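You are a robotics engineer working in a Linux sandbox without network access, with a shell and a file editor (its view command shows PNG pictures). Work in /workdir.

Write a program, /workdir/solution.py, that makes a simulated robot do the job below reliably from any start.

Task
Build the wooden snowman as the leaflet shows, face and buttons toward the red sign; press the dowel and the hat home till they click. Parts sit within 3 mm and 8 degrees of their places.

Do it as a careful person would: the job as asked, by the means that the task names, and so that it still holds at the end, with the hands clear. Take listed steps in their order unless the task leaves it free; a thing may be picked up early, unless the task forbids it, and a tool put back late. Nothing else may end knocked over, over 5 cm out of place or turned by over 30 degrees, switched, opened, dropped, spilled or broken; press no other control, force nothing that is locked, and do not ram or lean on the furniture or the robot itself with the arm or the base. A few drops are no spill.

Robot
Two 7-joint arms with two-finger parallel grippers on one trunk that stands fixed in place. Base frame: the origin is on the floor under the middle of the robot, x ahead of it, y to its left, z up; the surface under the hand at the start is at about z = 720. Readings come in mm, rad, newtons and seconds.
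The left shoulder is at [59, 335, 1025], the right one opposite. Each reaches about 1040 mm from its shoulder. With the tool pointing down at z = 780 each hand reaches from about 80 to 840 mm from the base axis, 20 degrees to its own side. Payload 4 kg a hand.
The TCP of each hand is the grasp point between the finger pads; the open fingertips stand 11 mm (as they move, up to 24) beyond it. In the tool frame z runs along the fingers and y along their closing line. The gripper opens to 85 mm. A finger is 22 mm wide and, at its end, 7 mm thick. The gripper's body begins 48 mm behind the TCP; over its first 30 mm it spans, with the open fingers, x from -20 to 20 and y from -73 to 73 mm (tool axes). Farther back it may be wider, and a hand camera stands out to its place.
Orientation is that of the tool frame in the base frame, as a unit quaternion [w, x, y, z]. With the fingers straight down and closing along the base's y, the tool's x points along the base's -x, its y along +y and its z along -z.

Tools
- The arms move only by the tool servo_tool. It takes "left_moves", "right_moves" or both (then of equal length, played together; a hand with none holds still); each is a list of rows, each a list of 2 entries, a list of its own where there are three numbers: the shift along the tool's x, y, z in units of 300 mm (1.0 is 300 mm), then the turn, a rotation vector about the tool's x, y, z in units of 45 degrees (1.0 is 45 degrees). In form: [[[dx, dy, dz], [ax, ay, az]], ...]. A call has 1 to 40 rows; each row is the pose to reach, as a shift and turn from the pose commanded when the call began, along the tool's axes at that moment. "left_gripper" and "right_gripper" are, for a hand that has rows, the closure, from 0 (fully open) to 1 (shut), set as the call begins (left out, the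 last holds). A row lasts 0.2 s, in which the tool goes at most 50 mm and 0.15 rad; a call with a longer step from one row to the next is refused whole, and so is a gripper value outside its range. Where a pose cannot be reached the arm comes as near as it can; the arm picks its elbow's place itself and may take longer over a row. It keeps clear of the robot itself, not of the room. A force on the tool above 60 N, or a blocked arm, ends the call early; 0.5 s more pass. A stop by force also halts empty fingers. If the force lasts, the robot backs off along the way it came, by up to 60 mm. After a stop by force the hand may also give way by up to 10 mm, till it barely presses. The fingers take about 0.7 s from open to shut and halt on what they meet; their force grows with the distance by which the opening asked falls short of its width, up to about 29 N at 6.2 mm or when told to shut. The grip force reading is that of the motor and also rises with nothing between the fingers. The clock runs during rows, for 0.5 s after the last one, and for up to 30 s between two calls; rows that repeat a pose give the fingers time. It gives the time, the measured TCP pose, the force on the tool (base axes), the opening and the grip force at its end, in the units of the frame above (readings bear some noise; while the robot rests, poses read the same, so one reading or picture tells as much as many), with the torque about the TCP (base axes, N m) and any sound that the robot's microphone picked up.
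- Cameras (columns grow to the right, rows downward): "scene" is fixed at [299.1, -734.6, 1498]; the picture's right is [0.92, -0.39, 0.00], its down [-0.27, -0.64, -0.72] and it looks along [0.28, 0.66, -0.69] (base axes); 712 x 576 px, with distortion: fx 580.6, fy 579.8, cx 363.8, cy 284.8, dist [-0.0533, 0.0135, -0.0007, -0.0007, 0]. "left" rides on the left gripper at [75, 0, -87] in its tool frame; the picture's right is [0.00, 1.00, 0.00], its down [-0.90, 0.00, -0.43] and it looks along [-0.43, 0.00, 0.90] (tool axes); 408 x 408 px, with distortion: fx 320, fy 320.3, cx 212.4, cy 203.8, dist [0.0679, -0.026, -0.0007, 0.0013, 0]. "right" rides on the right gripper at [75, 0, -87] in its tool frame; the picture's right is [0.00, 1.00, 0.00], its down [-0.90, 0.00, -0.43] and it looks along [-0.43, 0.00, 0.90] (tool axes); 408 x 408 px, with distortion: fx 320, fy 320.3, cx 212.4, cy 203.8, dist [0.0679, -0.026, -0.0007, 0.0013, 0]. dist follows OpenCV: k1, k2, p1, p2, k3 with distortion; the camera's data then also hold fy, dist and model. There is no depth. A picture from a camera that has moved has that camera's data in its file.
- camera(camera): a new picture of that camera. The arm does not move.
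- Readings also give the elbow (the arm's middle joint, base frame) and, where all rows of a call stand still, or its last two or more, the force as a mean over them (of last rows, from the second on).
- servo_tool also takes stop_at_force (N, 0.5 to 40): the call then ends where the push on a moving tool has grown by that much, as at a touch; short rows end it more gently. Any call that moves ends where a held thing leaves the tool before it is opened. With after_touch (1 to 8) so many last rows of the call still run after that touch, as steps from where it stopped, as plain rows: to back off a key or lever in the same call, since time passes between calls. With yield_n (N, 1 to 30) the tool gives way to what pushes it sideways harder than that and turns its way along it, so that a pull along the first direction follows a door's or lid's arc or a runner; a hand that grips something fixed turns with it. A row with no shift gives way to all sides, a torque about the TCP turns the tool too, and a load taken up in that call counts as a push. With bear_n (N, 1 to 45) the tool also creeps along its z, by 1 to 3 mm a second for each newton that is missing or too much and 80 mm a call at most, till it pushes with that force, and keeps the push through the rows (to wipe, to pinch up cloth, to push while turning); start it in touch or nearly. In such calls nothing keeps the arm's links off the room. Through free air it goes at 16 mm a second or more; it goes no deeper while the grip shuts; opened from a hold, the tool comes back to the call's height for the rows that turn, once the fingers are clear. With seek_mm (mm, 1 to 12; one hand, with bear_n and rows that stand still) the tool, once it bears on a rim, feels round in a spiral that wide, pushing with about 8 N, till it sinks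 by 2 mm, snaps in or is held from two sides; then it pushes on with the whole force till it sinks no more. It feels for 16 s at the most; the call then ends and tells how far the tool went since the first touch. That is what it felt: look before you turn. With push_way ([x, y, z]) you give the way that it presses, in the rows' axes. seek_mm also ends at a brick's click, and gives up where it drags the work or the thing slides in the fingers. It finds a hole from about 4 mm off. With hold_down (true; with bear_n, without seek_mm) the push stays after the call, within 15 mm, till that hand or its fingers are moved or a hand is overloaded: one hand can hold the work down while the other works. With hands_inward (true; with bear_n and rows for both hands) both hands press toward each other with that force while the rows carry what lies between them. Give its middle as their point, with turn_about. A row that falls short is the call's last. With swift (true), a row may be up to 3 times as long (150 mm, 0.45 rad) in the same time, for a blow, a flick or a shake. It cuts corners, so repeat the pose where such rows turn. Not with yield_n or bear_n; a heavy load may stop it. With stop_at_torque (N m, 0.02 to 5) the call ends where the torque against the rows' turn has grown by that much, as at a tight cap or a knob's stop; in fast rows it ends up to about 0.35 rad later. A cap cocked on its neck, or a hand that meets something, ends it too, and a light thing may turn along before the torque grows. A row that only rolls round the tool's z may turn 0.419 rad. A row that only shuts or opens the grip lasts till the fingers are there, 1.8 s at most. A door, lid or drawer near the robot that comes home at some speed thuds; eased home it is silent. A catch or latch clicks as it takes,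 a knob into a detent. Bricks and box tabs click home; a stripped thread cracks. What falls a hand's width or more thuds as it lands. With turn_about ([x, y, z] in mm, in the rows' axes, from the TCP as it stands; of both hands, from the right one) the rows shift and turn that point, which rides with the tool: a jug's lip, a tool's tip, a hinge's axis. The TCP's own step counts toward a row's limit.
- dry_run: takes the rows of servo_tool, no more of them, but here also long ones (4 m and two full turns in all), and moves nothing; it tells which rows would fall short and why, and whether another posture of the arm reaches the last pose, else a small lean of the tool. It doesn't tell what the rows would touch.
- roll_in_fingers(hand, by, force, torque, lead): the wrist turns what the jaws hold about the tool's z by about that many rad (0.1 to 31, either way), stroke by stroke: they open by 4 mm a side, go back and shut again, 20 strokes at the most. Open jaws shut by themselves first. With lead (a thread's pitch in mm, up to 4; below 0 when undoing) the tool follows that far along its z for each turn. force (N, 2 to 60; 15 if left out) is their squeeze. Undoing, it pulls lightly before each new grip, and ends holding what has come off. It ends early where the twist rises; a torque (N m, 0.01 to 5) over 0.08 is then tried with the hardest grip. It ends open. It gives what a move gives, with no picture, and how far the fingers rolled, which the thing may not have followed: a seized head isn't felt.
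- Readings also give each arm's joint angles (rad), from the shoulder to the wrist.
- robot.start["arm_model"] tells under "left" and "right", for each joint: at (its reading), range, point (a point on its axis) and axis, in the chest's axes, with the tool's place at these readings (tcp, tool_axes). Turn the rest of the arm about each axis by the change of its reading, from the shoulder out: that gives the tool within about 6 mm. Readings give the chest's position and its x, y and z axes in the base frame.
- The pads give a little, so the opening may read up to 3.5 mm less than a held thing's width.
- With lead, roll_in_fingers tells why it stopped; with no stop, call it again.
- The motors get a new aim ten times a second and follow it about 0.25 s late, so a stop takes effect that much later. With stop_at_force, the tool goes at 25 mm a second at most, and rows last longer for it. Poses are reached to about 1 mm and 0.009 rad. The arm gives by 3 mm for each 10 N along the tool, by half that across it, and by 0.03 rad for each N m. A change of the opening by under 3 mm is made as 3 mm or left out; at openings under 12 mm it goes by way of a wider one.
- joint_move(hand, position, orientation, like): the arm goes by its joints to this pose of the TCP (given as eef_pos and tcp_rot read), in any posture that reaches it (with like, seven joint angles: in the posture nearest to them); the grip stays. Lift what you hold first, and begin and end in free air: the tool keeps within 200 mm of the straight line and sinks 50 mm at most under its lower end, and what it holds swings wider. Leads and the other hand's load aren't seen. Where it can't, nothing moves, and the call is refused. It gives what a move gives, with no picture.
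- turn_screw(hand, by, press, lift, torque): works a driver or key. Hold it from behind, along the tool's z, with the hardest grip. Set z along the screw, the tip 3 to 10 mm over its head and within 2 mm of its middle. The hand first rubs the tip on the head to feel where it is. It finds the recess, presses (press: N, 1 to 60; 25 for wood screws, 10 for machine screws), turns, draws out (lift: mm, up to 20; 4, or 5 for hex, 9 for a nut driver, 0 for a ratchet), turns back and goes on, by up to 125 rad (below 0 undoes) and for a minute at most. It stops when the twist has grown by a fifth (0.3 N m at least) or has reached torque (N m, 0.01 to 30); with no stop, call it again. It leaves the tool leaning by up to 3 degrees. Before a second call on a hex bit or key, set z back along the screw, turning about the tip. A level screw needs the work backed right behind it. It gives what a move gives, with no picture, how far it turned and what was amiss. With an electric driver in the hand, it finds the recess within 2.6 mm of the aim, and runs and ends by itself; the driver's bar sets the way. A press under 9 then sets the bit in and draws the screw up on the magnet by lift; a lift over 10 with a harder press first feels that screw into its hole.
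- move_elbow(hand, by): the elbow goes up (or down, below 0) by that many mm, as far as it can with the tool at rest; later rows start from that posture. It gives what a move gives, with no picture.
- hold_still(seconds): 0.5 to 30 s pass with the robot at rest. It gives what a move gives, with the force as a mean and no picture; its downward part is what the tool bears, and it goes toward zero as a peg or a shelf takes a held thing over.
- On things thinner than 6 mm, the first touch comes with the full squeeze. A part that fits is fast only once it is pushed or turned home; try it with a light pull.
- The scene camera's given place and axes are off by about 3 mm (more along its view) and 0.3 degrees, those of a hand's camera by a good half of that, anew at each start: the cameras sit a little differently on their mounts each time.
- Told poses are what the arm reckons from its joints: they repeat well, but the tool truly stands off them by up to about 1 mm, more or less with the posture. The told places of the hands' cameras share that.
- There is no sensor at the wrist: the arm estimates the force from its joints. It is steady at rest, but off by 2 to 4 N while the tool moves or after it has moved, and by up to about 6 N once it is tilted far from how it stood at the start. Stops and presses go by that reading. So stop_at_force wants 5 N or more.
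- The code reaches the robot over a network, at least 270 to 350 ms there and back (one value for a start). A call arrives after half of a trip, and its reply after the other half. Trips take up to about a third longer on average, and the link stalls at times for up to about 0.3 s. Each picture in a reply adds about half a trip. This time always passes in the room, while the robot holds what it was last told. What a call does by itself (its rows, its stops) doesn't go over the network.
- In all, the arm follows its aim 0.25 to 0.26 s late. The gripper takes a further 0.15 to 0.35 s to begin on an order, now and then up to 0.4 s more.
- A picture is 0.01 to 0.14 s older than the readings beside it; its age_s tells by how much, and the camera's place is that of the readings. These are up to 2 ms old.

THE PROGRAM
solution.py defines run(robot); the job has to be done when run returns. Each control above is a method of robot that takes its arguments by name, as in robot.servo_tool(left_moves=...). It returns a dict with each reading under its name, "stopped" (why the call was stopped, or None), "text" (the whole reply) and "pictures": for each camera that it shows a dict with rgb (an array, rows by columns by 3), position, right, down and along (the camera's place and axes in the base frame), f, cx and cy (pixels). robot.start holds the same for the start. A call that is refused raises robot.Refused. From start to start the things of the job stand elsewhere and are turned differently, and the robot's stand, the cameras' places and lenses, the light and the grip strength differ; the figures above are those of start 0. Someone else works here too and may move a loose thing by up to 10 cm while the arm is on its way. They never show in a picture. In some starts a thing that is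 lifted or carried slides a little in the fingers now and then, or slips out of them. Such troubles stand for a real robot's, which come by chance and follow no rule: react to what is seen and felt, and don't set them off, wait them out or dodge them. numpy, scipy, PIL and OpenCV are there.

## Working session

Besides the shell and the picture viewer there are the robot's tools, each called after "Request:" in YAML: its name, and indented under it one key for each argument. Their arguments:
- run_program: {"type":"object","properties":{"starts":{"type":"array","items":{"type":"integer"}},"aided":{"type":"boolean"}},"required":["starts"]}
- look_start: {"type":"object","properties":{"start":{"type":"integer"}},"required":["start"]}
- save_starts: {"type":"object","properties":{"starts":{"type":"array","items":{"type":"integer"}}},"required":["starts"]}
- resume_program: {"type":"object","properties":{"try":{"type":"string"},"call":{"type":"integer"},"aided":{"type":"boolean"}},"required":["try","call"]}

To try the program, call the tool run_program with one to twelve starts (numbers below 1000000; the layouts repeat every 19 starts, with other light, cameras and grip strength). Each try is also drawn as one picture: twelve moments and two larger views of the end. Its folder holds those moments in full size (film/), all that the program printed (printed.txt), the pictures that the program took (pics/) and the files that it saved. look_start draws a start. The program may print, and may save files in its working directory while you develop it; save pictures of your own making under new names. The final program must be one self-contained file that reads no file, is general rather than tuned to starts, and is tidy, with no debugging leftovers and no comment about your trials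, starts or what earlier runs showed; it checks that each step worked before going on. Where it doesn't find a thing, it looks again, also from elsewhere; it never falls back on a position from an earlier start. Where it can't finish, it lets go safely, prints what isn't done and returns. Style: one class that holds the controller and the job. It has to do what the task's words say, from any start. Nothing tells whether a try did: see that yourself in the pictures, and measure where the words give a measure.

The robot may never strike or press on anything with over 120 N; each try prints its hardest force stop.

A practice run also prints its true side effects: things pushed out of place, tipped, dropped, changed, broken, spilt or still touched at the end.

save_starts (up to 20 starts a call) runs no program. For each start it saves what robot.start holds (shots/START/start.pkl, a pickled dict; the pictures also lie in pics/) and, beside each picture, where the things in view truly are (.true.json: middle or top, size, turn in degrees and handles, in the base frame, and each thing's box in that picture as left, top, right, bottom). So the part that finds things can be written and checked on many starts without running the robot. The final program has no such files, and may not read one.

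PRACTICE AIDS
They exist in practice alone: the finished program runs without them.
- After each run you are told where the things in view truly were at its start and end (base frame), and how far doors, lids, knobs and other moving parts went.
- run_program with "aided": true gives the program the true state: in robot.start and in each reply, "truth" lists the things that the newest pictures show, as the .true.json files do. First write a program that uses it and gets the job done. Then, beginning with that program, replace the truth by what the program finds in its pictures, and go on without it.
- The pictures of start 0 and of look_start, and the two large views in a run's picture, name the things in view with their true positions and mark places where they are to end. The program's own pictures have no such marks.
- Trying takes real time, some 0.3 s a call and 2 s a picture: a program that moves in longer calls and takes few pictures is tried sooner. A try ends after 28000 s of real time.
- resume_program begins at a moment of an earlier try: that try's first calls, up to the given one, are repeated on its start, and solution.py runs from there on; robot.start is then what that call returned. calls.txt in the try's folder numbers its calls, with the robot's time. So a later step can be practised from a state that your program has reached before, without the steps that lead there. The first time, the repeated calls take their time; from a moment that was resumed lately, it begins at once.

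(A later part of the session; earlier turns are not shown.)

```bash
cd /workdir && wc -l src/*.py && cat src/a_geometry.py src/b_parts.py
```

```text
  235 src/a_geometry.py
  186 src/b_parts.py
  388 src/c_vision.py
  270 src/e_motion.py
  204 src/f_look.py
  574 src/g_job.py
    4 src/z_run.py
 1861 total
"""Builds the wooden snowman of the leaflet with two arms and their hand cameras.

Lengths are in mm and angles in degrees, joint angles apart. A pose is a 4 x 4 matrix in the base frame.
Every part has its z along its bore or peg and goes home along its -z; its x is the snowman's front.
"""
import contextlib
import itertools
import math
from types import SimpleNamespace as Record

import cv2
import numpy as np
from scipy.spatial.transform import Rotation

HANDS = ('left', 'right')
OTHER = {'left': 'right', 'right': 'left'}
SIDE = {'left': 1, 'right': -1}
X, Y, Z = np.eye(3)


# ---------------------------------------------------------------- poses

def pose(at=(0, 0, 0), axes=np.eye(3)):
    result = np.eye(4)
    result[:3, :3], result[:3, 3] = axes, at
    return result


def turn(vector):
    """The pose of a turn by a rotation vector."""
    return pose(axes=Rotation.from_rotvec(vector, degrees=True).as_matrix())


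def turn_of(frame):
    return Rotation.from_matrix(frame[..., :3, :3]).as_rotvec(degrees=True)


def place(frame):
    return frame[..., :3, 3]


def inverse(frame):
    return pose(-frame[:3, :3].T @ place(frame), frame[:3, :3].T)


def carried(frame, points):
    """Points given in a frame, or in each of several, as seen from outside it."""
    return points @ np.swapaxes(frame[..., :3, :3], -1, -2) + place(frame)[..., None, :]


def moved(frame, by):
    return pose(by) @ frame


def raised(frame, height):
    return moved(frame, Z * max(0, height - place(frame)[2]))


def turned(frame, vector, about=None):
    about = place(frame) if about is None else about
    return pose(about) @ turn(vector) @ pose(-about) @ frame


def norm(vector):
    return np.linalg.norm(vector, axis=-1)


def unit(vector):
    return vector / (norm(vector)[..., None] + 1e-12)


def wrapped(angle):
    return (angle + 180) % 360 - 180


def bearing(vector):
    return math.degrees(math.atan2(vector[1], vector[0]))


def heading(azimuth, elevation=0):
    a, e = math.radians(azimuth), math.radians(elevation)
    return np.array([math.cos(a) * math.cos(e), math.sin(a) * math.cos(e), math.sin(e)])


def swing(start, end):
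    """The rotation vector of the shortest turn from one direction to another."""
    axis = np.cross(start, end)
    return unit(axis) * math.degrees(math.atan2(norm(axis), start @ end))


def along(at, z_axis, x_near=X):
    """The pose at a point with this z axis and its x axis as near as can be to x_near."""
    z_axis = unit(np.asarray(z_axis, float))
    y_axis = np.cross(z_axis, x_near)
    y_axis = unit(y_axis if norm(y_axis) > 1e-6 else np.cross(z_axis, Y))
    return pose(at, np.column_stack([np.cross(y_axis, z_axis), y_axis, z_axis]))


def line(start, end, step, laps=0):
    """Tool poses on a straight way, in steps that one row can make, with so many added rolls about the fingers."""
    lean = swing(start[:3, 2], end[:3, 2])
    roll = turn_of(inverse(turned(start, lean)) @ end)[2] + 360 * laps
    shift = place(end) - place(start)
    count = max(1, math.ceil(norm(shift) / step), math.ceil(math.hypot(norm(lean), roll) / min(8, 1 + step / 3)))
    return [moved(turned(start, lean * k), shift * k) @ turn(Z * roll * k) for k in np.arange(1, count + 1) / count]


def viewpoint(target, distance, axes, rise=8):
    """The tool pose with these axes whose camera has a point so far off, so many degrees over the picture's middle."""
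    ray = turn(Y * rise)[:3, :3] @ CAMERA_WAY
    return pose(target - axes @ (CAMERA_AT + ray * distance), axes)


DOWN = turn(Y * 180)


def tool(at, azimuth=0, tilt=0, roll=0):
    """A tool pose whose fingers lean toward an azimuth; its camera is below at roll 0 and on top at 180."""
    return pose(at) @ turn(Z * azimuth) @ turn(Y * -tilt) @ DOWN @ turn(Z * roll)


# ---------------------------------------------------------------- arm and gripper

FULL_OPENING = 85.0
CAMERA_AT = np.array([75.0, 0, -87])
CAMERA_WAY = unit(np.array([-0.43, 0, 0.903]))
EASY_JOINTS = np.array([-0.3, 0.55, -0.65, 1.45, 0.35, 1.33, 0])


def arm_of(model, chest):
    axes = unit(np.array(model['axis']) @ chest[:3, :3].T)
    cross = np.array([np.cross(np.eye(3), axis) for axis in axes])
    at_tool = chest @ pose(model['tcp'], Rotation.from_matrix(np.array(model['tool_axes']).T).as_matrix())
    return Record(zero=np.array(model['at']), limits=np.array(model['range']), axes=axes, cross=cross,
                  points=carried(chest, np.array(model['point'])), tool=at_tool)


def forward(arm, joints):
    """The tool's pose, and a point on each joint's axis with its direction, for one posture or many."""
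    batch = joints.shape[:-1]
    rotation, offset = np.broadcast_to(np.eye(3), batch + (3, 3)), np.zeros(batch + (3,))
    points, axes = np.empty(batch + (7, 3)), np.empty(batch + (7, 3))
    for i in range(7):
        points[..., i, :] = rotation @ arm.points[i] + offset
        axes[..., i, :] = rotation @ arm.axes[i]
        angle = (joints[..., i] - arm.zero[i])[..., None, None]
        cross = arm.cross[i]
        rotation = rotation @ (np.eye(3) + np.sin(angle) * cross + (1 - np.cos(angle)) * (cross @ cross))
        offset = points[..., i, :] - rotation @ arm.points[i]
    frame = np.zeros(batch + (4, 4))
    frame[..., :3, :3], frame[..., :3, 3], frame[..., 3, 3] = rotation, offset, 1
    return frame @ arm.tool, points, axes


def jacobian(frame, points, axes, length):
    levers = np.cross(axes, place(frame)[..., None, :] - points) / length
    return np.swapaxes(np.concatenate([levers, axes], -1), -1, -2)


def joint_step(arm, joints, goal, pull=0.0):
    """The least change of the joints toward a pose, drawn toward an easy posture by pull; and the miss."""
    frame, points, axes = forward(arm, joints)
    rotation = goal[..., :3, :3] @ np.swapaxes(frame[..., :3, :3], -1, -2)
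    miss = np.concatenate([(place(goal) - place(frame)) / 300, np.radians(turn_of(rotation))], -1)
    jac = jacobian(frame, points, axes, 300)
    flipped = np.swapaxes(jac, -1, -2)
    solver = flipped @ np.linalg.inv(jac @ flipped + 1e-4 * np.eye(6))
    drift = (pull * (EASY_JOINTS - joints) * [1, 1, 1, 1, 0.2, 1, 0])[..., None]
    change = (solver @ (miss[..., None] - jac @ drift) + drift)[..., 0]
    return change * np.minimum(1, 0.3 / (abs(change).max(-1, keepdims=True) + 1e-9)), norm(miss)


def joint_room(arm, joints):
    """How far the nearest joint is from its limit, the straight elbow counting as one."""
    room = np.minimum(joints - arm.limits[:, 0], arm.limits[:, 1] - joints).min(-1)
    return np.minimum(room, joints[..., 3] - 0.3)


def cramp(room):
    """The cost of working with so little room for the joints."""
    return 200 * np.maximum(0.4 - room, 0)


def postures(arm, goals):
    """An easy posture for each of the tool poses, and the room that its joints have (below 0: out of reach)."""
    goals = np.array(goals)
    joints = np.tile(EASY_JOINTS, (len(goals), 1))
    for _ in range(12):
        frame = forward(arm, joints)[0]
        roll = turn_of(np.swapaxes(frame[:, :3, :3], 1, 2) @ goals[:, :3, :3])[:, 2]
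        joints[:, 6] += np.radians(roll) * np.sign(arm.axes[6] @ arm.tool[:3, 2])
        joints += joint_step(arm, joints, goals)[0]
    for pull in [0.25] * 25 + [0] * 5:
        change, miss = joint_step(arm, joints, goals, pull)
        joints += change
    joints = np.radians(wrapped(np.degrees(joints)))
    return joints, np.where(miss < 2e-3, joint_room(arm, joints), -1)


def followed(arm, joints, path):
    """The postures by which the servo follows a path, or None where it cannot."""
    result = []
    for goal in path:
        for _ in range(3):
            change, miss = joint_step(arm, joints, goal)
            joints = joints + change
        if miss > 5e-3 or joint_room(arm, joints) < 0.03:
            return None
        result.append(joints)
    return np.array(result)


def fingertip(opening):
    """How far the fingertips stand beyond the TCP."""
    return math.sqrt(57.5 ** 2 - (opening / 2 - 5.7) ** 2) - 32.8


def gripper_balls(opening):
    """Balls (x, y, z, radius) in the tool frame that cover the fingers, the gripper, its camera and the wrist."""
    tip, half = fingertip(opening), opening / 2
    balls = [(0, 0, -69, 20), (0, 0, -110, 42), (0, 0, -150, 46), (-45, 0, -115, 16), (75, 0, -87, 22),
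             (55, 0, -108, 16), (0, 0, -200, 46), (0, 0, -250, 46), (0, 0, -305, 52)]
    for side in (1, -1):
        balls += [(x, side * (half + 3.5), tip - back, 3.5) for x in (-7.5, 0, 7.5) for back in (3.5, 14, 25)]
        balls += [(0, side * (half + 13), tip - 44, 14), (0, side * (half / 2 + 26), -42, 18),
                  (0, side * (50 + half / 10), -62, 20), (0, side * 25, -69, 20), (45, side * 22, -162, 27)]
    return np.array(balls)


def arm_balls(arm, joints, in_tool):
    """The balls that cover the hand, with what it holds, and the forearm in each posture."""
    frame, points, _ = forward(arm, joints)
    share = np.linspace(0.15, 1, 6)[:, None]
    forearm = points[..., 5:6, :] * (1 - share) + points[..., 3:4, :] * share
    return np.concatenate([carried(frame, in_tool[:, :3]), forearm], -2), np.r_[in_tool[:, 3], [52] * len(share)]


# ---------------------------------------------------------------- the kit's parts

RING = np.array([heading(a) for a in np.arange(0, 360, 7.5)])
TABLE, BOARD, LEAFLET_SLANT = 720.0, 726.0, 26.0
ARM_ELEVATION, TAILS = 25.0, -145.0
SIGN_AT = pose((44, 0, 17))


def lathe(*profile):
    """Points of a convex body of revolution with these (z, radius) rings."""
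    return np.concatenate([RING * radius + Z * z for z, radius in profile])


def rod(radius, start, end, chamfer):
    return lathe((start, radius - chamfer), (start + chamfer, radius), (end - chamfer, radius),
                 (end, radius - chamfer))


def box(frame, *half):
    return carried(frame, np.array(list(itertools.product((-1, 1), repeat=3))) * half)


def mark(at, normal, radius):
    """A round dark place on a surface: a hole or a dot of paint."""
    return Record(frame=along(at, normal), radius=radius)


def dot(ball_radius, azimuth, elevation, radius):
    way = heading(azimuth, elevation)
    return mark(way * math.sqrt(ball_radius ** 2 - radius ** 2), way, radius)


def bore(half, radius):
    return [mark(Z * half, Z, radius), mark(-Z * half, -Z, radius)]


def shape(colour, radius, half, solids, marks=(), **traits):
    """A part's model. girth bounds it about its axis from wide_from on; raised is its middle's height on its rest;
    a soft part is held at a width, a round one may sit at any turn about its axis, a reversible one either way up."""
    usual = dict(girth=radius, wide_from=-half, width=2 * radius, raised=None, soft=False, round=False,
                 reversible=False, shown=(-math.inf, math.inf))
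    return Record(colour=colour, radius=radius, half=half, solids=solids, marks=marks, **{**usual, **traits})


def ball(radius, half, dots):
    rings = [(z, math.sqrt(radius ** 2 - z ** 2)) for z in half * np.sin(np.linspace(-1, 1, 17)) / math.sin(1)]
    return shape('white', radius, half, [lathe(*rings)], bore(half, 5.65) + [dot(radius, *spot) for spot in dots],
                 round=not dots, reversible=not dots)


def twig():
    branches = [carried(along(Z * 19, (0, side * 10.5, 8)), rod(1.9, 0, 13.2, 0.4)) for side in (1, -1)]
    return shape('brown', 3.25, 32, [rod(3.25, -32.3, 31.3, 0.8)] + branches, girth=11, wide_from=17, raised=16)


def scarf():
    ring = lathe(*[(4 * math.sin(a), 20 * math.cos(a)) for a in np.linspace(-1.3, 1.3, 11)])
    tails = [box(turn(Z * (TAILS + a)) @ pose(X * 22), 8, 3.5, 2) for a in (13, -13)]
    return shape('red', 20, 4, [ring] + tails, bore(4, 5.5), soft=True, width=36.5)


def cut(part, low, high):
    """The stretch of a part that shows between two places on its axis."""
    solids = [np.clip(solid, (-math.inf, -math.inf, low), (math.inf, math.inf, high)) for solid in part.solids]
    return Record(**{**vars(part), 'solids': solids, 'shown': (low + 0.1, high - 0.1)})


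def squashed(part, way, width):
    """A soft part as it looks when it is squeezed to a width along a direction of its own."""
    squeeze = pose(axes=np.eye(3) + (width / (2 * part.radius) - 1) * np.outer(way, way))
    return Record(**{**vars(part), 'solids': [carried(squeeze, solid) for solid in part.solids],
                     'marks': [Record(frame=squeeze @ spot.frame, radius=spot.radius) for spot in part.marks]})


PARTS = {
    'stand': shape('wood', 52, 10, [lathe((10, 50.5))], [mark(Z * 10, Z, 5.2)]),
    'sign': shape('red', 7, 7, [box(pose(), 1.5, 24, 7)], girth=24),
    'dowel': shape('wood', 4.85, 78, [rod(4.85, -78, 78, 1)], round=True, reversible=True),
    'large ball': ball(28, 23, []),
    'buttoned ball': ball(23, 19, [(90, ARM_ELEVATION, 3.7), (-90, ARM_ELEVATION, 3.7),
                                   (0, 24, 2.5), (0, 0, 2.5), (0, -24, 2.5)]),
    'scarf': scarf(),
    'head': ball(19, 16, [(0, 0, 3.5), (24, 25, 2.0), (-24, 25, 2.0), (37, -20, 1.3), (-37, -20, 1.3),
                          (19, -32, 1.3), (-19, -32, 1.3), (0, -35, 1.3)]),
    'brim': shape('dark', 23, 2.5, [rod(23, -2.5, 2.5, 0.5)], bore(2.5, 6), raised=11.5, round=True, reversible=True),
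    'crown': shape('dark', 14.8, 13, [rod(14.5, -13, 13, 1), rod(14.8, -13, -6, 0.2)], round=True),
    'nose': shape('orange', 5.5, 20, [lathe((-8.3, 5.5), (4.5, 5.5), (20.5, 1.5)), rod(3.2, -19.4, -7, 0.8)], raised=16),
    'left twig': twig(),
    'right twig': twig(),
}
STANDING_DOWEL, DOWEL_TOP = cut(PARTS['dowel'], -48, 80), cut(PARTS['dowel'], 58, 80)

# The leaflet's steps: the height of each stacked part over the stand's middle, and for each plugged part its host,
# the direction of its socket and how far its middle lies from the host's.
STACKED = {'dowel': 74, 'large ball': 33, 'buttoned ball': 75, 'scarf': 98, 'head': 118, 'brim': 136.5, 'crown': 152}
PLUGGED = {'nose': ('head', heading(0), 27), 'left twig': ('buttoned ball', heading(-90, ARM_ELEVATION), 40),
           'right twig': ('buttoned ball', heading(90, ARM_ELEVATION), 40)}
STEPS = [*STACKED, *PLUGGED]
HOSTS = {**dict.fromkeys(STACKED, 'dowel'), 'dowel': 'stand', **{name: entry[0] for name, entry in PLUGGED.items()}}
PRESSED, FACING, TWIGS = ('dowel', 'crown'), ('buttoned ball', 'scarf', 'head'), ('left twig', 'right twig')
SOCKET_DEPTH = 13.0

# What the kit's parts rest on at first, as upright cylinders on the board: radius and height.
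RESTS = {'dowel': (12.5, 30), 'brim': (18, 9), 'nose': (19, 16), 'left twig': (27, 16), 'right twig': (27, 16)}


def distance_from(part, frame, points):
    """How far points lie outside the cylinders, or the ball, that hold a part."""
    local = (points - place(frame)) @ frame[:3, :3]
    out, up = norm(local[..., :2]), local[..., 2]
    gap = np.minimum(*(np.hypot(np.maximum(out - radius, 0), up - np.clip(up, low, part.half))
                       for radius, low in ((part.radius, -part.half), (part.girth, part.wide_from))))
    return np.maximum(gap, norm(local) - part.radius) if part.colour == 'white' else gap


def balls_of(part, frame):
    """Balls (x, y, z, radius) that cover a part."""
    size = min(part.girth, part.half)
    centres = RING[::6] * (part.girth - size) if part.girth > part.half else \
        np.outer(np.linspace(-1, 1, 9) * (part.half - size), Z)
    return np.column_stack([carried(frame, centres), np.full(len(centres), size)])


def solids_of(part, frame):
    return [carried(frame, solid) for solid in part.solids]


def underside(part, frame):
    """The height of a part's lowest point."""
    return min(solid[:, 2].min() for solid in solids_of(part, frame))


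def restings(name):
    """The ways in which a part may rest over the origin, the usual one first: (model, poses)."""
    part = PARTS[name]
    standing = [pose(Z * (BOARD + part.half))]

    def lying(height, yaws):
        return [along(Z * (BOARD + height), heading(yaw), Z) for yaw in yaws]
    if name in PLUGGED:
        return [(part, lying(height, range(0, 360, 10))) for height in (part.raised, part.radius)]
    return {'dowel': [(STANDING_DOWEL, standing), (part, lying(part.radius, range(0, 180, 4)))],
            'scarf': [(part, [standing[0] @ turn(Z * yaw) for yaw in range(0, 360, 15)])],
            'brim': [(part, [pose(Z * (BOARD + PARTS['brim'].raised))]), (part, standing)],
            'crown': [(part, standing), (part, lying(part.radius, range(0, 180, 15)))]}.get(name, [(part, standing)])


def righted(name, frame):
    """Of the poses in which a part looks the same, the one whose z, or for a plugged part whose x, is most up."""
    if name == 'nose' or name in ('dowel', 'crown') and abs(frame[2, 2]) < 0.5:
        return along(place(frame), frame[:3, 2], Z)
    if name in PLUGGED:
        return frame if frame[2, 0] > 0 else frame @ turn(Z * 180)
    if frame[2, 2] < 0 and (PARTS[name].reversible or name == 'scarf'):
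        return frame @ turn(heading(TAILS) * 180)
    return frame


def holds(name, on_rest, mounted):
    """The ways to take a part: (pose of the fingertips' middle in its frame, how far short of it they may stay, cost).

    A plugged part is taken with a corner of the fingertips between the posts of its rest. The nose shoots out of
    a grip on its cone, so it goes into the head only from the board, where the pads can lie flat on its thick end.
    On the dowel the scarf is taken from the side, together with the head if that is on."""
    def by_corner(at, below, tilt, roll, azimuth=0):
        return along((-below, 0, at), X, -Z) @ tool((0, 0, 0), azimuth, tilt, roll) @ pose(X * (11 if roll else -11))
    if name == 'nose':
        flat = [] if on_rest else [(by_corner(19.5, 4.5, tilt, 0), 1.5, 5 - tilt) for tilt in (0, 5)]
        return flat + [(by_corner(-6, 4.5, 45, roll, azimuth), 1.5, 20) for roll in (0, 180) for azimuth in (0, 180)]
    if name in TWIGS:
        return [(by_corner(6.3 - 3.5 * math.tan(math.radians(tilt)), 3.5, tilt, 180), 2.5, abs(tilt - 62))
                for tilt in (57, 62, 66)] + [(by_corner(4, 3.5, 0, roll), 2.5, 20) for roll in (0, 180)]
    azimuths, aside = range(0, 360, 15), 5 if name in ('scarf', 'brim') else 0
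    ways = [(0, tilt, 10) for tilt in range(0, 181, 15)]
    if name == 'scarf' and mounted:
        ways = [(5, tilt, 2) for tilt in (75, 82, 90)]
    elif name == 'scarf':
        azimuths = [TAILS + a + b for a in (0, 180) for b in range(-30, 31, 10)]
        ways = [(0, tilt, 10) for tilt in (0, 5, 10, 15)]
    elif name == 'dowel':
        ways = [(66, tilt, 10) for tilt in (0, 15, 30)] + [(-20, 60, 16), (-20, 75, 13), (-20, 90, 10)]
    return [(tool(Z * at, azimuth, tilt, roll) @ pose((np.sign(tilt) * (aside if roll else -aside), 0, 12)), spare,
             0.3 * min(tilt, 180 - tilt) + 10 * (roll == 0))
            for azimuth in azimuths for at, tilt, spare in ways for roll in (180, 0)]
```

```bash
cd /workdir && cat src/c_vision.py
```

```text
# ---------------------------------------------------------------- seeing

MOUNT = pose(CAMERA_AT, np.column_stack([Y, np.cross(CAMERA_WAY, Y), CAMERA_WAY]))
BOARD_BLUE = np.array([71.0, 102.0, 141.5])
ALL_WAYS = [Z, -Z] + [heading(k * 137.508, math.degrees(math.asin(k / 450 - 1))) for k in np.arange(900) + 0.5]
FLOOR_PLAN = np.stack(np.broadcast_arrays(np.arange(300, 1000, 3.0), np.arange(-700, 700, 3.0)[:, None], 0), -1)


def project(view, points):
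    local = (points - place(view.camera)) @ view.camera[:3, :3]
    x, y = np.moveaxis(local[..., :2] / np.maximum(local[..., 2:], 1), -1, 0)
    k1, k2, p1, p2, k3 = view.dist
    r = np.minimum(x * x + y * y, 2)
    radial = 1 + r * (k1 + r * (k2 + r * k3))
    bent = np.stack([x * radial + 2 * p1 * x * y + p2 * (r + 2 * x * x),
                     y * radial + p1 * (r + 2 * y * y) + 2 * p2 * x * y], -1)
    return bent * view.focal + view.centre


def rays(view, pixels):
    ideal = (np.asarray(pixels, float).reshape(-1, 1, 2) - view.centre) / view.focal
    flat = cv2.undistortPoints(ideal, np.eye(3), view.dist).reshape(-1, 2)
    return unit(np.column_stack([flat, np.ones(len(flat))]) @ view.camera[:3, :3].T)


def on_level(view, pixels, height):
    """Where the rays through some pixels meet a level plane."""
    ways, eye = rays(view, pixels), place(view.camera)
    return eye + ways * ((height - eye[2]) / np.minimum(ways[:, 2:], -1e-3))


def sample(image, pixels):
    grid = pixels.astype(np.float32).reshape(len(pixels), -1, 2)
    return cv2.remap(image, grid, None, cv2.INTER_LINEAR).reshape(pixels.shape[:-1] + image.shape[2:])


def covered(view, solids, grow):
    """A view in which what these solids hide is marked as unseen."""
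    free = view.free.copy()
    for solid in solids:
        if ((solid - place(view.camera)) @ view.camera[:3, 2]).min() > 5:
            hull = cv2.convexHull(project(view, solid).round().astype(np.int32))
            cv2.fillConvexPoly(free, hull, 0)
            cv2.polylines(free, [hull], True, 0, 2 * grow)
    return Record(**{**vars(view), 'free': free})


def finger_solids(opening):
    tip, half = fingertip(opening), opening / 2
    return [solid for side in (1, -1) for solid in (
        box(pose((0, side * (half + 3.7), tip - 19)), 11.2, 3.9, 19.2),
        box(pose((0, side * (half + 14), tip - 48)), 14, 14, 16))]


def balance(rgb, gains):
    """Gains that give the project board its own blue; the ones so far where too little of it shows.

    Without any so far, the board is taken to be what is bluest."""
    colours = cv2.resize(rgb, (102, 102), interpolation=cv2.INTER_AREA).reshape(-1, 3).astype(float)
    so_far = colours * (1 if gains is None else gains)
    blueness = so_far[:, 2] / (so_far[:, 0] + 8)
    blue = colours[blueness > (0.85 * np.percentile(blueness, 92) if gains is None else 1.45)]
    if len(blue) < 0.08 * len(colours):
        return gains
    return BOARD_BLUE / np.median(blue[blue.sum(1) >= np.median(blue.sum(1))], axis=0)


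def make_view(picture, hand, at_tool, mount, opening, gains):
    view = Record(hand=hand, tool=at_tool, camera=at_tool @ mount, dist=np.array(picture['dist'], float),
                  focal=np.array([picture['f'], picture['fy']]), centre=np.array([picture['cx'], picture['cy']]),
                  image=(picture['rgb'] * gains).astype(np.float32), maps={})
    view.free = np.pad(np.ones(np.array(view.image.shape[:2]) - 6, np.float32), 3)
    return covered(view, [carried(at_tool, solid) for solid in finger_solids(opening)], 4)


def ramp(values, none, full):
    return np.clip((values - none) / (full - none), 0, 1)


def likeness(view, colour):
    """How much each pixel has a colour, from 0 to 1."""
    if not view.maps:
        r, g, b = np.moveaxis(cv2.GaussianBlur(view.image, (0, 0), 0.7), -1, 0)
        light = (r + g + b) / 3
        warm, rosy, sallow = np.array([r - b, r - g, g - b]) / (3 * light + 30)
        plain = ramp(abs(warm + 0.015), 0.09, 0.06)
        view.maps.update({
            'light': light,
            'white': plain * ramp(light, 85, 125),
            'paper': plain * ramp(light, 60, 80),
            'dark': ramp(light, 90, 72) * ramp(abs(warm + 0.02), 0.13, 0.09),
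            'red': ramp(rosy, 0.08, 0.16) * ramp(sallow, 0.085, 0.055),
            'orange': ramp(warm, 0.1, 0.2) * ramp(rosy, 0.08, 0.13) * ramp(sallow, 0.03, 0.07),
            'brown': ramp(rosy, -0.01, 0.04) * ramp(rosy, 0.22, 0.17) * ramp(light, 130, 105),
            'wood': ramp(warm, -0.02, 0.07) * ramp(light, 60, 90) * ramp(rosy, 0.14, 0.1),
            'green': ramp(-rosy, 0.04, 0.1) * ramp(sallow, 0.0, 0.05),
            'blue': ramp(-warm, 0.1, 0.16)})
    return view.maps[colour]


def outline(part, frame, view):
    """Points of a part that lie on its outline or on a mark's rim in a view, with their normals there."""
    points, normals, kinds = [], [], []
    hulls = []
    for solid in part.solids:
        pixels = project(view, carried(frame, solid)).astype(np.float32)
        order = cv2.convexHull(pixels, returnPoints=False)[:, 0]
        hulls.append((solid[np.r_[order, order[0]]], pixels[np.r_[order, order[0]]]))
    for corners, pixels in hulls:
        run = np.r_[0, np.cumsum(norm(np.diff(pixels, axis=0)) + 1e-6)]
        stops = np.arange(0, run[-1], max(2.0, run[-1] / 240))
        edge = np.searchsorted(run, stops, 'right') - 1
        share = ((stops - run[edge]) / np.diff(run)[edge])[:, None]
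        way = pixels[edge + 1] - pixels[edge]
        there = pixels[edge] + way * share
        on_part = corners[edge] * (1 - share) + corners[edge + 1] * share
        keep = (on_part[:, 2] > part.shown[0]) & (on_part[:, 2] < part.shown[1])
        for _, other in hulls:
            if other is not pixels:
                keep &= [cv2.pointPolygonTest(other, (float(u), float(v)), True) < -1.5 for u, v in there]
        points.append(on_part[keep])
        normals.append(unit(way[:, ::-1] * [1, -1])[keep])
        kinds.append(np.zeros(keep.sum()))
    for spot in part.marks:
        where = frame @ spot.frame
        if where[:3, 2] @ unit(place(view.camera) - place(where)) > 0.3:
            rim = carried(spot.frame, RING[::max(1, round(5 / spot.radius))] * spot.radius)
            pixels = project(view, carried(frame, rim))
            way = np.roll(pixels, 1, 0) - np.roll(pixels, -1, 0)
            points.append(rim)
            normals.append(unit(way[:, ::-1] * [1, -1]))
            kinds.append(np.ones(len(rim)))
    return np.concatenate(points), np.concatenate(normals), np.concatenate(kinds) > 0


def edges(part, frame, view, reach):
    """The picture's edges within some pixels of the part's outline."""
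    points, normals, is_mark = outline(part, frame, view)
    pixels = project(view, carried(frame, points))
    seen = sample(view.free, pixels) > 0.99
    points, normals, is_mark, pixels = points[seen], normals[seen], is_mark[seen], pixels[seen]
    if not len(points):
        return Record(view=view, points=points, normals=normals, is_mark=is_mark, pixels=pixels, tried=0)
    steps = np.arange(-reach - 1.5, reach + 1.6, 0.5)
    lines = pixels[:, None] + normals[:, None] * steps[:, None]
    sideways = normals[:, None, ::-1] * [0.8, -0.8]
    colours = sum(sample(view.image, lines + sideways * k) for k in (-1, 0, 1)) / 3
    change = colours[:, 4:] - colours[:, :-4]
    strength = np.where(is_mark[:, None], np.maximum(change.sum(-1), 0) / math.sqrt(3), norm(change))
    offsets = steps[2:-2]
    peaks = (strength[:, 1:-1] >= strength[:, :-2]) & (strength[:, 1:-1] > strength[:, 2:])
    merit = peaks * np.sqrt(strength[:, 1:-1]) * np.exp(-0.5 * (offsets[1:-1] / reach) ** 2)
    own = sample(likeness(view, part.colour), lines)
    merit *= 0.25 + np.where(is_mark[:, None], 0, np.maximum(own[:, :-6] - own[:, 6:], 0))
    best, rows = merit.argmax(1) + 1, np.arange(len(points))
    before, top, after = (strength[rows, best + k] for k in (-1, 0, 1))
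    offset = offsets[best] + 0.25 * (after - before) / np.maximum(2 * top - before - after, 1e-3)
    good = (merit.max(1) > 0) & (top > 9)
    return Record(view=view, points=points[good], normals=normals[good], is_mark=is_mark[good],
                  pixels=(pixels + normals * offset[:, None])[good], tried=len(points))


def misses(found, frame):
    """By how many pixels the edges lie outside the outline of a part at this pose."""
    return ((found.pixels - project(found.view, carried(frame, found.points))) * found.normals).sum(-1)


def nudged(frame, change, axes):
    return moved(turned(frame, axes @ change[3:6]), axes @ change[:3])


def solve(residuals, spread, start, scale):
    """Robust least squares; each unknown is expected at zero within its spread."""
    values = np.array(start, float)
    free = np.flatnonzero(spread)
    for _ in range(3):
        now = residuals(values)
        slopes = np.column_stack([(residuals(values + 0.01 * np.eye(len(values))[i]) - now) / 0.01 for i in free])
        weighted = slopes.T / (1 + (now / scale) ** 2) ** 2
        prior = 1 / spread[free] ** 2
        values[free] -= np.linalg.solve(weighted @ slopes + np.diag(prior), weighted @ now + prior * values[free])
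    return values


def fit(part, frame, views, spread, axes=np.eye(3), reaches=(9, 6, 4, 2.5, 1.5)):
    """The pose near a guess at which a part's outline meets the edges, and the share of the outline that does.

    spread tells how far the guess may be off: three shifts and three turns, along the given axes."""
    spread, change = np.r_[spread, 0.5, 0.6], np.zeros(8)
    for reach in reaches:
        found = [edges(part, nudged(frame, change, axes), view, reach) for view in views]
        if sum(len(f.points) for f in found) < 12:
            return frame, 0.0

        def residuals(values):
            trial = nudged(frame, values, axes)
            return np.concatenate([misses(f, trial) - np.where(f.is_mark, values[7], values[6]) for f in found])
        weight = min(1, 40 * len(views) / sum(len(f.points) for f in found))
        change = solve(residuals, spread * math.sqrt(weight), change, reach * 0.7)
    return nudged(frame, change, axes), (abs(residuals(change)) < 1).sum() / sum(f.tried for f in found)


def window(image, corner, size):
    """A cut of an image that is zero beyond its border."""
    return cv2.warpAffine(image, np.float32([[1, 0, -corner[0]], [0, 1, -corner[1]]]), tuple(int(n) for n in size))


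def match(part, frame, view, reach, level=True):
    """Slides a part's silhouette by up to so many pixels to where its colour lies inside and not around it.

    Gives how well it fits there (None where too little of it shows) and the pose, shifted on its level or
    else across the line of sight."""
    eye = place(view.camera)
    solids = solids_of(part, frame)[:1 if part.colour == 'orange' else None]
    if min(((solid - eye) @ view.camera[:3, 2]).min() for solid in solids) < 30:
        return None, frame
    pixels = [project(view, solid) for solid in solids]
    band = max(3, round(4 * view.focal[0] / norm(place(frame) - eye)))
    corner = np.floor(np.concatenate(pixels).min(0)) - band - 2
    size = (np.concatenate(pixels).max(0) - corner + band + 3).astype(int)
    inside = np.zeros(size[::-1], np.float32)
    for hull in pixels:
        cv2.fillConvexPoly(inside, cv2.convexHull(((hull - corner) * 16).astype(np.int32)), 1, shift=4)
    around = cv2.dilate(inside, cv2.getStructuringElement(cv2.MORPH_ELLIPSE, (2 * band + 1,) * 2)) - inside
    free = window(view.free, corner - reach, size + 2 * reach)
    colour = window(likeness(view, part.colour), corner - reach, size + 2 * reach) * free
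    seen = [cv2.matchTemplate(free, kernel, cv2.TM_CCORR) for kernel in (inside, around)]
    within, without = (cv2.matchTemplate(colour, kernel, cv2.TM_CCORR) / (area + 1)
                       for kernel, area in zip((inside, around), seen))
    shown = np.minimum(seen[0] / inside.sum(), seen[1] / around.sum() * 1.3)
    scores = (within - without) * ramp(shown, 0.1, 0.5)
    row, column = np.unravel_index(scores.argmax(), scores.shape)
    if shown[row, column] < 0.3:
        return None, frame
    pixel = project(view, place(frame)) + [column - reach, row - reach]
    at = on_level(view, pixel, place(frame)[2]) if level else eye + rays(view, pixel) * norm(place(frame) - eye)
    return float(scores[row, column]), pose(at[0], frame[:3, :3])


def patches(part, view, height, count=6):
    """The places on a level where a view shows a patch of a part's colour and breadth."""
    depth = (place(view.camera)[2] - height) / max(0.5, -view.camera[2, 2])
    breadth = max(3.0, 2 * part.radius * view.focal[0] / depth)
    colour = likeness(view, part.colour) * view.free
    stands_out = cv2.GaussianBlur(colour, (0, 0), breadth / 4) - 1.3 * cv2.GaussianBlur(colour, (0, 0), breadth * 0.8)
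    spacing = int(min(max(breadth, part.half * view.focal[0] / depth), 40)) | 1
    rows, columns = np.nonzero((stands_out >= cv2.dilate(stands_out, np.ones((spacing, spacing)))) & (stands_out > 0.04))
    order = np.argsort(-stands_out[rows, columns])[:count]
    return on_level(view, np.column_stack([columns, rows])[order], height) if len(order) else []


def agreement(part, frame, views):
    """How well some views agree that a part lies at this pose."""
    scores = [score for score, _ in (match(part, frame, view, 2) for view in views) if score is not None]
    return (sum(scores) + max(scores)) / (len(scores) + 1) if scores else 0.0


def sightings(part, attitudes, views):
    """Where a part may lie in one of its attitudes: (score, pose), the likeliest first."""
    found = []
    for view in views:
        for at in patches(part, view, np.mean([place(frame)[2] for frame in attitudes])):
            reach = int(0.7 * max(part.half, part.radius) * view.focal[0] / norm(at - place(view.camera)))
            pixel = project(view, at)
            tries = [match(part, pose(on_level(view, pixel, place(frame)[2])[0], frame[:3, :3]), view, reach)
                     for frame in attitudes]
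            score, frame = max(tries, key=lambda entry: entry[0] or 0)
            if (score or 0) > 0.3:
                frame = match(part, frame, view, 6)[1]
                found.append((agreement(part, frame, views), frame))
    kept = []
    for score, frame in sorted(found, key=lambda entry: -entry[0]):
        if all(norm((place(frame) - place(other))[:2]) > 20 for _, other in kept):
            kept.append((score, frame))
    return kept


def mark_scores(part, frames, views):
    """For each pose of a ball, how much of its holes and dots falls on dark places of the pictures."""
    scores = np.zeros(len(frames))
    for view in views:
        eye, light = place(view.camera), likeness(view, 'light')
        scale = view.focal[0] / norm(place(frames[0]) - eye)
        kernel = cv2.getStructuringElement(cv2.MORPH_ELLIPSE, (int(14 * scale) | 1,) * 2)
        dark = cv2.GaussianBlur(1 - light / (cv2.morphologyEx(light, cv2.MORPH_CLOSE, kernel) + 1), (0, 0), 0.4 * scale)
        evidence = (np.minimum(dark, 0.6) - 0.15) * view.free
        for spot in part.marks:
            points = carried(frames @ spot.frame, np.vstack([np.zeros(3), RING[::12] * 0.55 * spot.radius]))
            facing = ((frames[:, :3, :3] @ spot.frame[:3, 2]) * unit(eye - points[:, 0])).sum(-1)
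            scores += sample(evidence, project(view, points)).mean(-1) * ramp(facing, 0.12, 0.45) * min(spot.radius, 3.5)
    return scores


def likeliest_turn(part, frame, views, ways):
    """The pose of a ball, its bore along one of these ways, that its marks tell; and its lead over all others.

    Where they tell nothing, it is the one most like the given pose."""
    axes = np.array([along(place(frame), way) for way in ways])
    bores = mark_scores(Record(marks=part.marks[:2]), axes, views) + 99 * (abs(axes[:, 2, 2]) > 0.9999)
    axes = axes[np.argsort(-bores)[:26]]
    frames = (axes[:, None] @ np.array([turn(Z * yaw) for yaw in range(0, 360, 360 if part.round else 4)])).reshape(-1, 4, 4)
    scores = mark_scores(part, frames, views) + 0.4 * (abs(frames[:, 2, 2]) > 0.999)
    scores -= norm(turn_of(inverse(frame) @ frames)) / 600
    best = frames[scores.argmax()]
    alike = abs(frames[:, :3, 2] @ best[:3, 2]) > 0.9 if part.round else norm(turn_of(inverse(best) @ frames)) < 25
    return best, scores.max() - scores[~alike].max(initial=0 if len(ways) > 2 else -9)


def banded(frame, views):
    """The crown's pose with the green band at its lower end."""
    def green(end):
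        band = carried(frame, RING * PARTS['crown'].radius + Z * end * 10)
        outward = RING @ frame[:3, :3].T
        return sum((sample(likeness(view, 'green') * view.free, project(view, band))
                    * ((outward * unit(place(view.camera) - band)).sum(-1) > 0.2)).sum() for view in views)
    return frame if green(-1) >= green(1) else frame @ turn(X * 180)


def crossing(points, views):
    """The point nearest to the lines of sight through one point for each view."""
    across = [np.eye(3) - np.outer(way, way) for way in (unit(p - place(view.camera)) for p, view in zip(points, views))]
    weights = np.array(across) + 1e-3 * np.eye(3)
    return np.linalg.solve(weights.sum(0), sum(weight @ point for weight, point in zip(weights, points)))


def recognised(part, guesses, views, spread, reach=30):
    """The best fit of a part that sets out from some guesses at its pose: (pose, share of its outline seen)."""
    tries = []
    for guess in guesses:
        found = [(view, *match(part, guess, view, reach)) for view in views]
        found = [(view, score, place(frame)) for view, score, frame in found if score is not None]
        if found:
            seen, scores, points = zip(*found)
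            tries.append((np.mean(scores), pose(crossing(points, seen), guess[:3, :3])))
    starts = [frame for score, frame in sorted(tries, key=lambda entry: -entry[0])[:3] if score > 0.3]
    if len(guesses) == 1:
        starts += guesses
    return max([fit(part, frame, views, spread) for frame in starts], key=lambda entry: entry[1], default=(guesses[0], 0))


def fitted_mount(views, stands):
    """The camera's mount, and the stand's place, at which the stand lies alike in all views."""
    found = [edges(PARTS['stand'], stand, view, 1.5) for view, stand in zip(views, stands)]
    middle = pose((*place(np.mean(stands, 0))[:2], BOARD + PARTS['stand'].half))

    def residuals(values):
        result = []
        for f, stand in zip(found, stands):
            f.view.camera = f.view.tool @ MOUNT @ nudged(pose(), values, np.eye(3))
            gaps = misses(f, pose(place(middle) + values[6:9], stand[:3, :3])) - np.where(f.is_mark, values[10], values[9])
            result.append(gaps * np.where(f.is_mark, 0.25, 0.15))
        return np.concatenate(result)
    values = solve(residuals, np.array([1.6, 1.6, 2.5, 0.17, 0.17, 0.17, 9, 9, 0.2, 0.3, 0.6]), np.zeros(11), 10)
    return MOUNT @ nudged(pose(), values, np.eye(3)), place(middle) + values[6:9]


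def from_above(views, colour, height):
    """Where on the floor plan the views show a colour at this height."""
    pixels = [project(view, FLOOR_PLAN + Z * height) for view in views]
    shown = sum(sample(likeness(view, colour) * view.free, at) for view, at in zip(views, pixels))
    return (shown > 0.5 * sum(sample(view.free, at) for view, at in zip(views, pixels)) + 0.1).astype(np.uint8)


def board_in(views):
    """The corners of the project board, or None if it is unseen."""
    blue = cv2.morphologyEx(from_above(views, 'blue', BOARD), cv2.MORPH_OPEN, np.ones((9, 9)))
    points = FLOOR_PLAN[blue > 0][:, :2].astype(np.float32)
    return cv2.boxPoints(cv2.minAreaRect(points)) if len(points) > 1000 else None


def leaflet_in(views):
    """The pose of the leaflet's sheet: at the middle of its foot, x into it, z up along it. None if unseen."""
    xs, ys = FLOOR_PLAN[0, :, 0], FLOOR_PLAN[:, 0, 1]
    paper = cv2.morphologyEx(from_above(views, 'paper', TABLE) * (xs > 500), cv2.MORPH_OPEN, np.ones((4, 4)))
    count, labels, stats, _ = cv2.connectedComponentsWithStats(cv2.dilate(paper, np.ones((21, 1))))
    if count < 2 or stats[1:, cv2.CC_STAT_HEIGHT].max() < 80:
        return None
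    sheet = (labels == 1 + stats[1:, cv2.CC_STAT_HEIGHT].argmax()) & (paper > 0)
    y, x = ys[sheet.any(1)], xs[sheet.argmax(1)][sheet.any(1)]
    slants = np.radians(np.arange(-20, 20.1, 0.5))
    depths = x - np.tan(slants)[:, None] * y
    votes = (abs(depths[:, :, None] - depths[:, None]) < 4).sum(-1)
    best, anchor = np.unravel_index(votes.argmax(), votes.shape)
    middle = np.mean(np.percentile(y[abs(depths[best] - depths[best, anchor]) < 6], [1, 99]))
    foot = (depths[best, anchor] + math.tan(slants[best]) * middle - 4, middle, TABLE)
    return pose(foot) @ turn(Z * -math.degrees(slants[best])) @ turn(Y * LEAFLET_SLANT)
```

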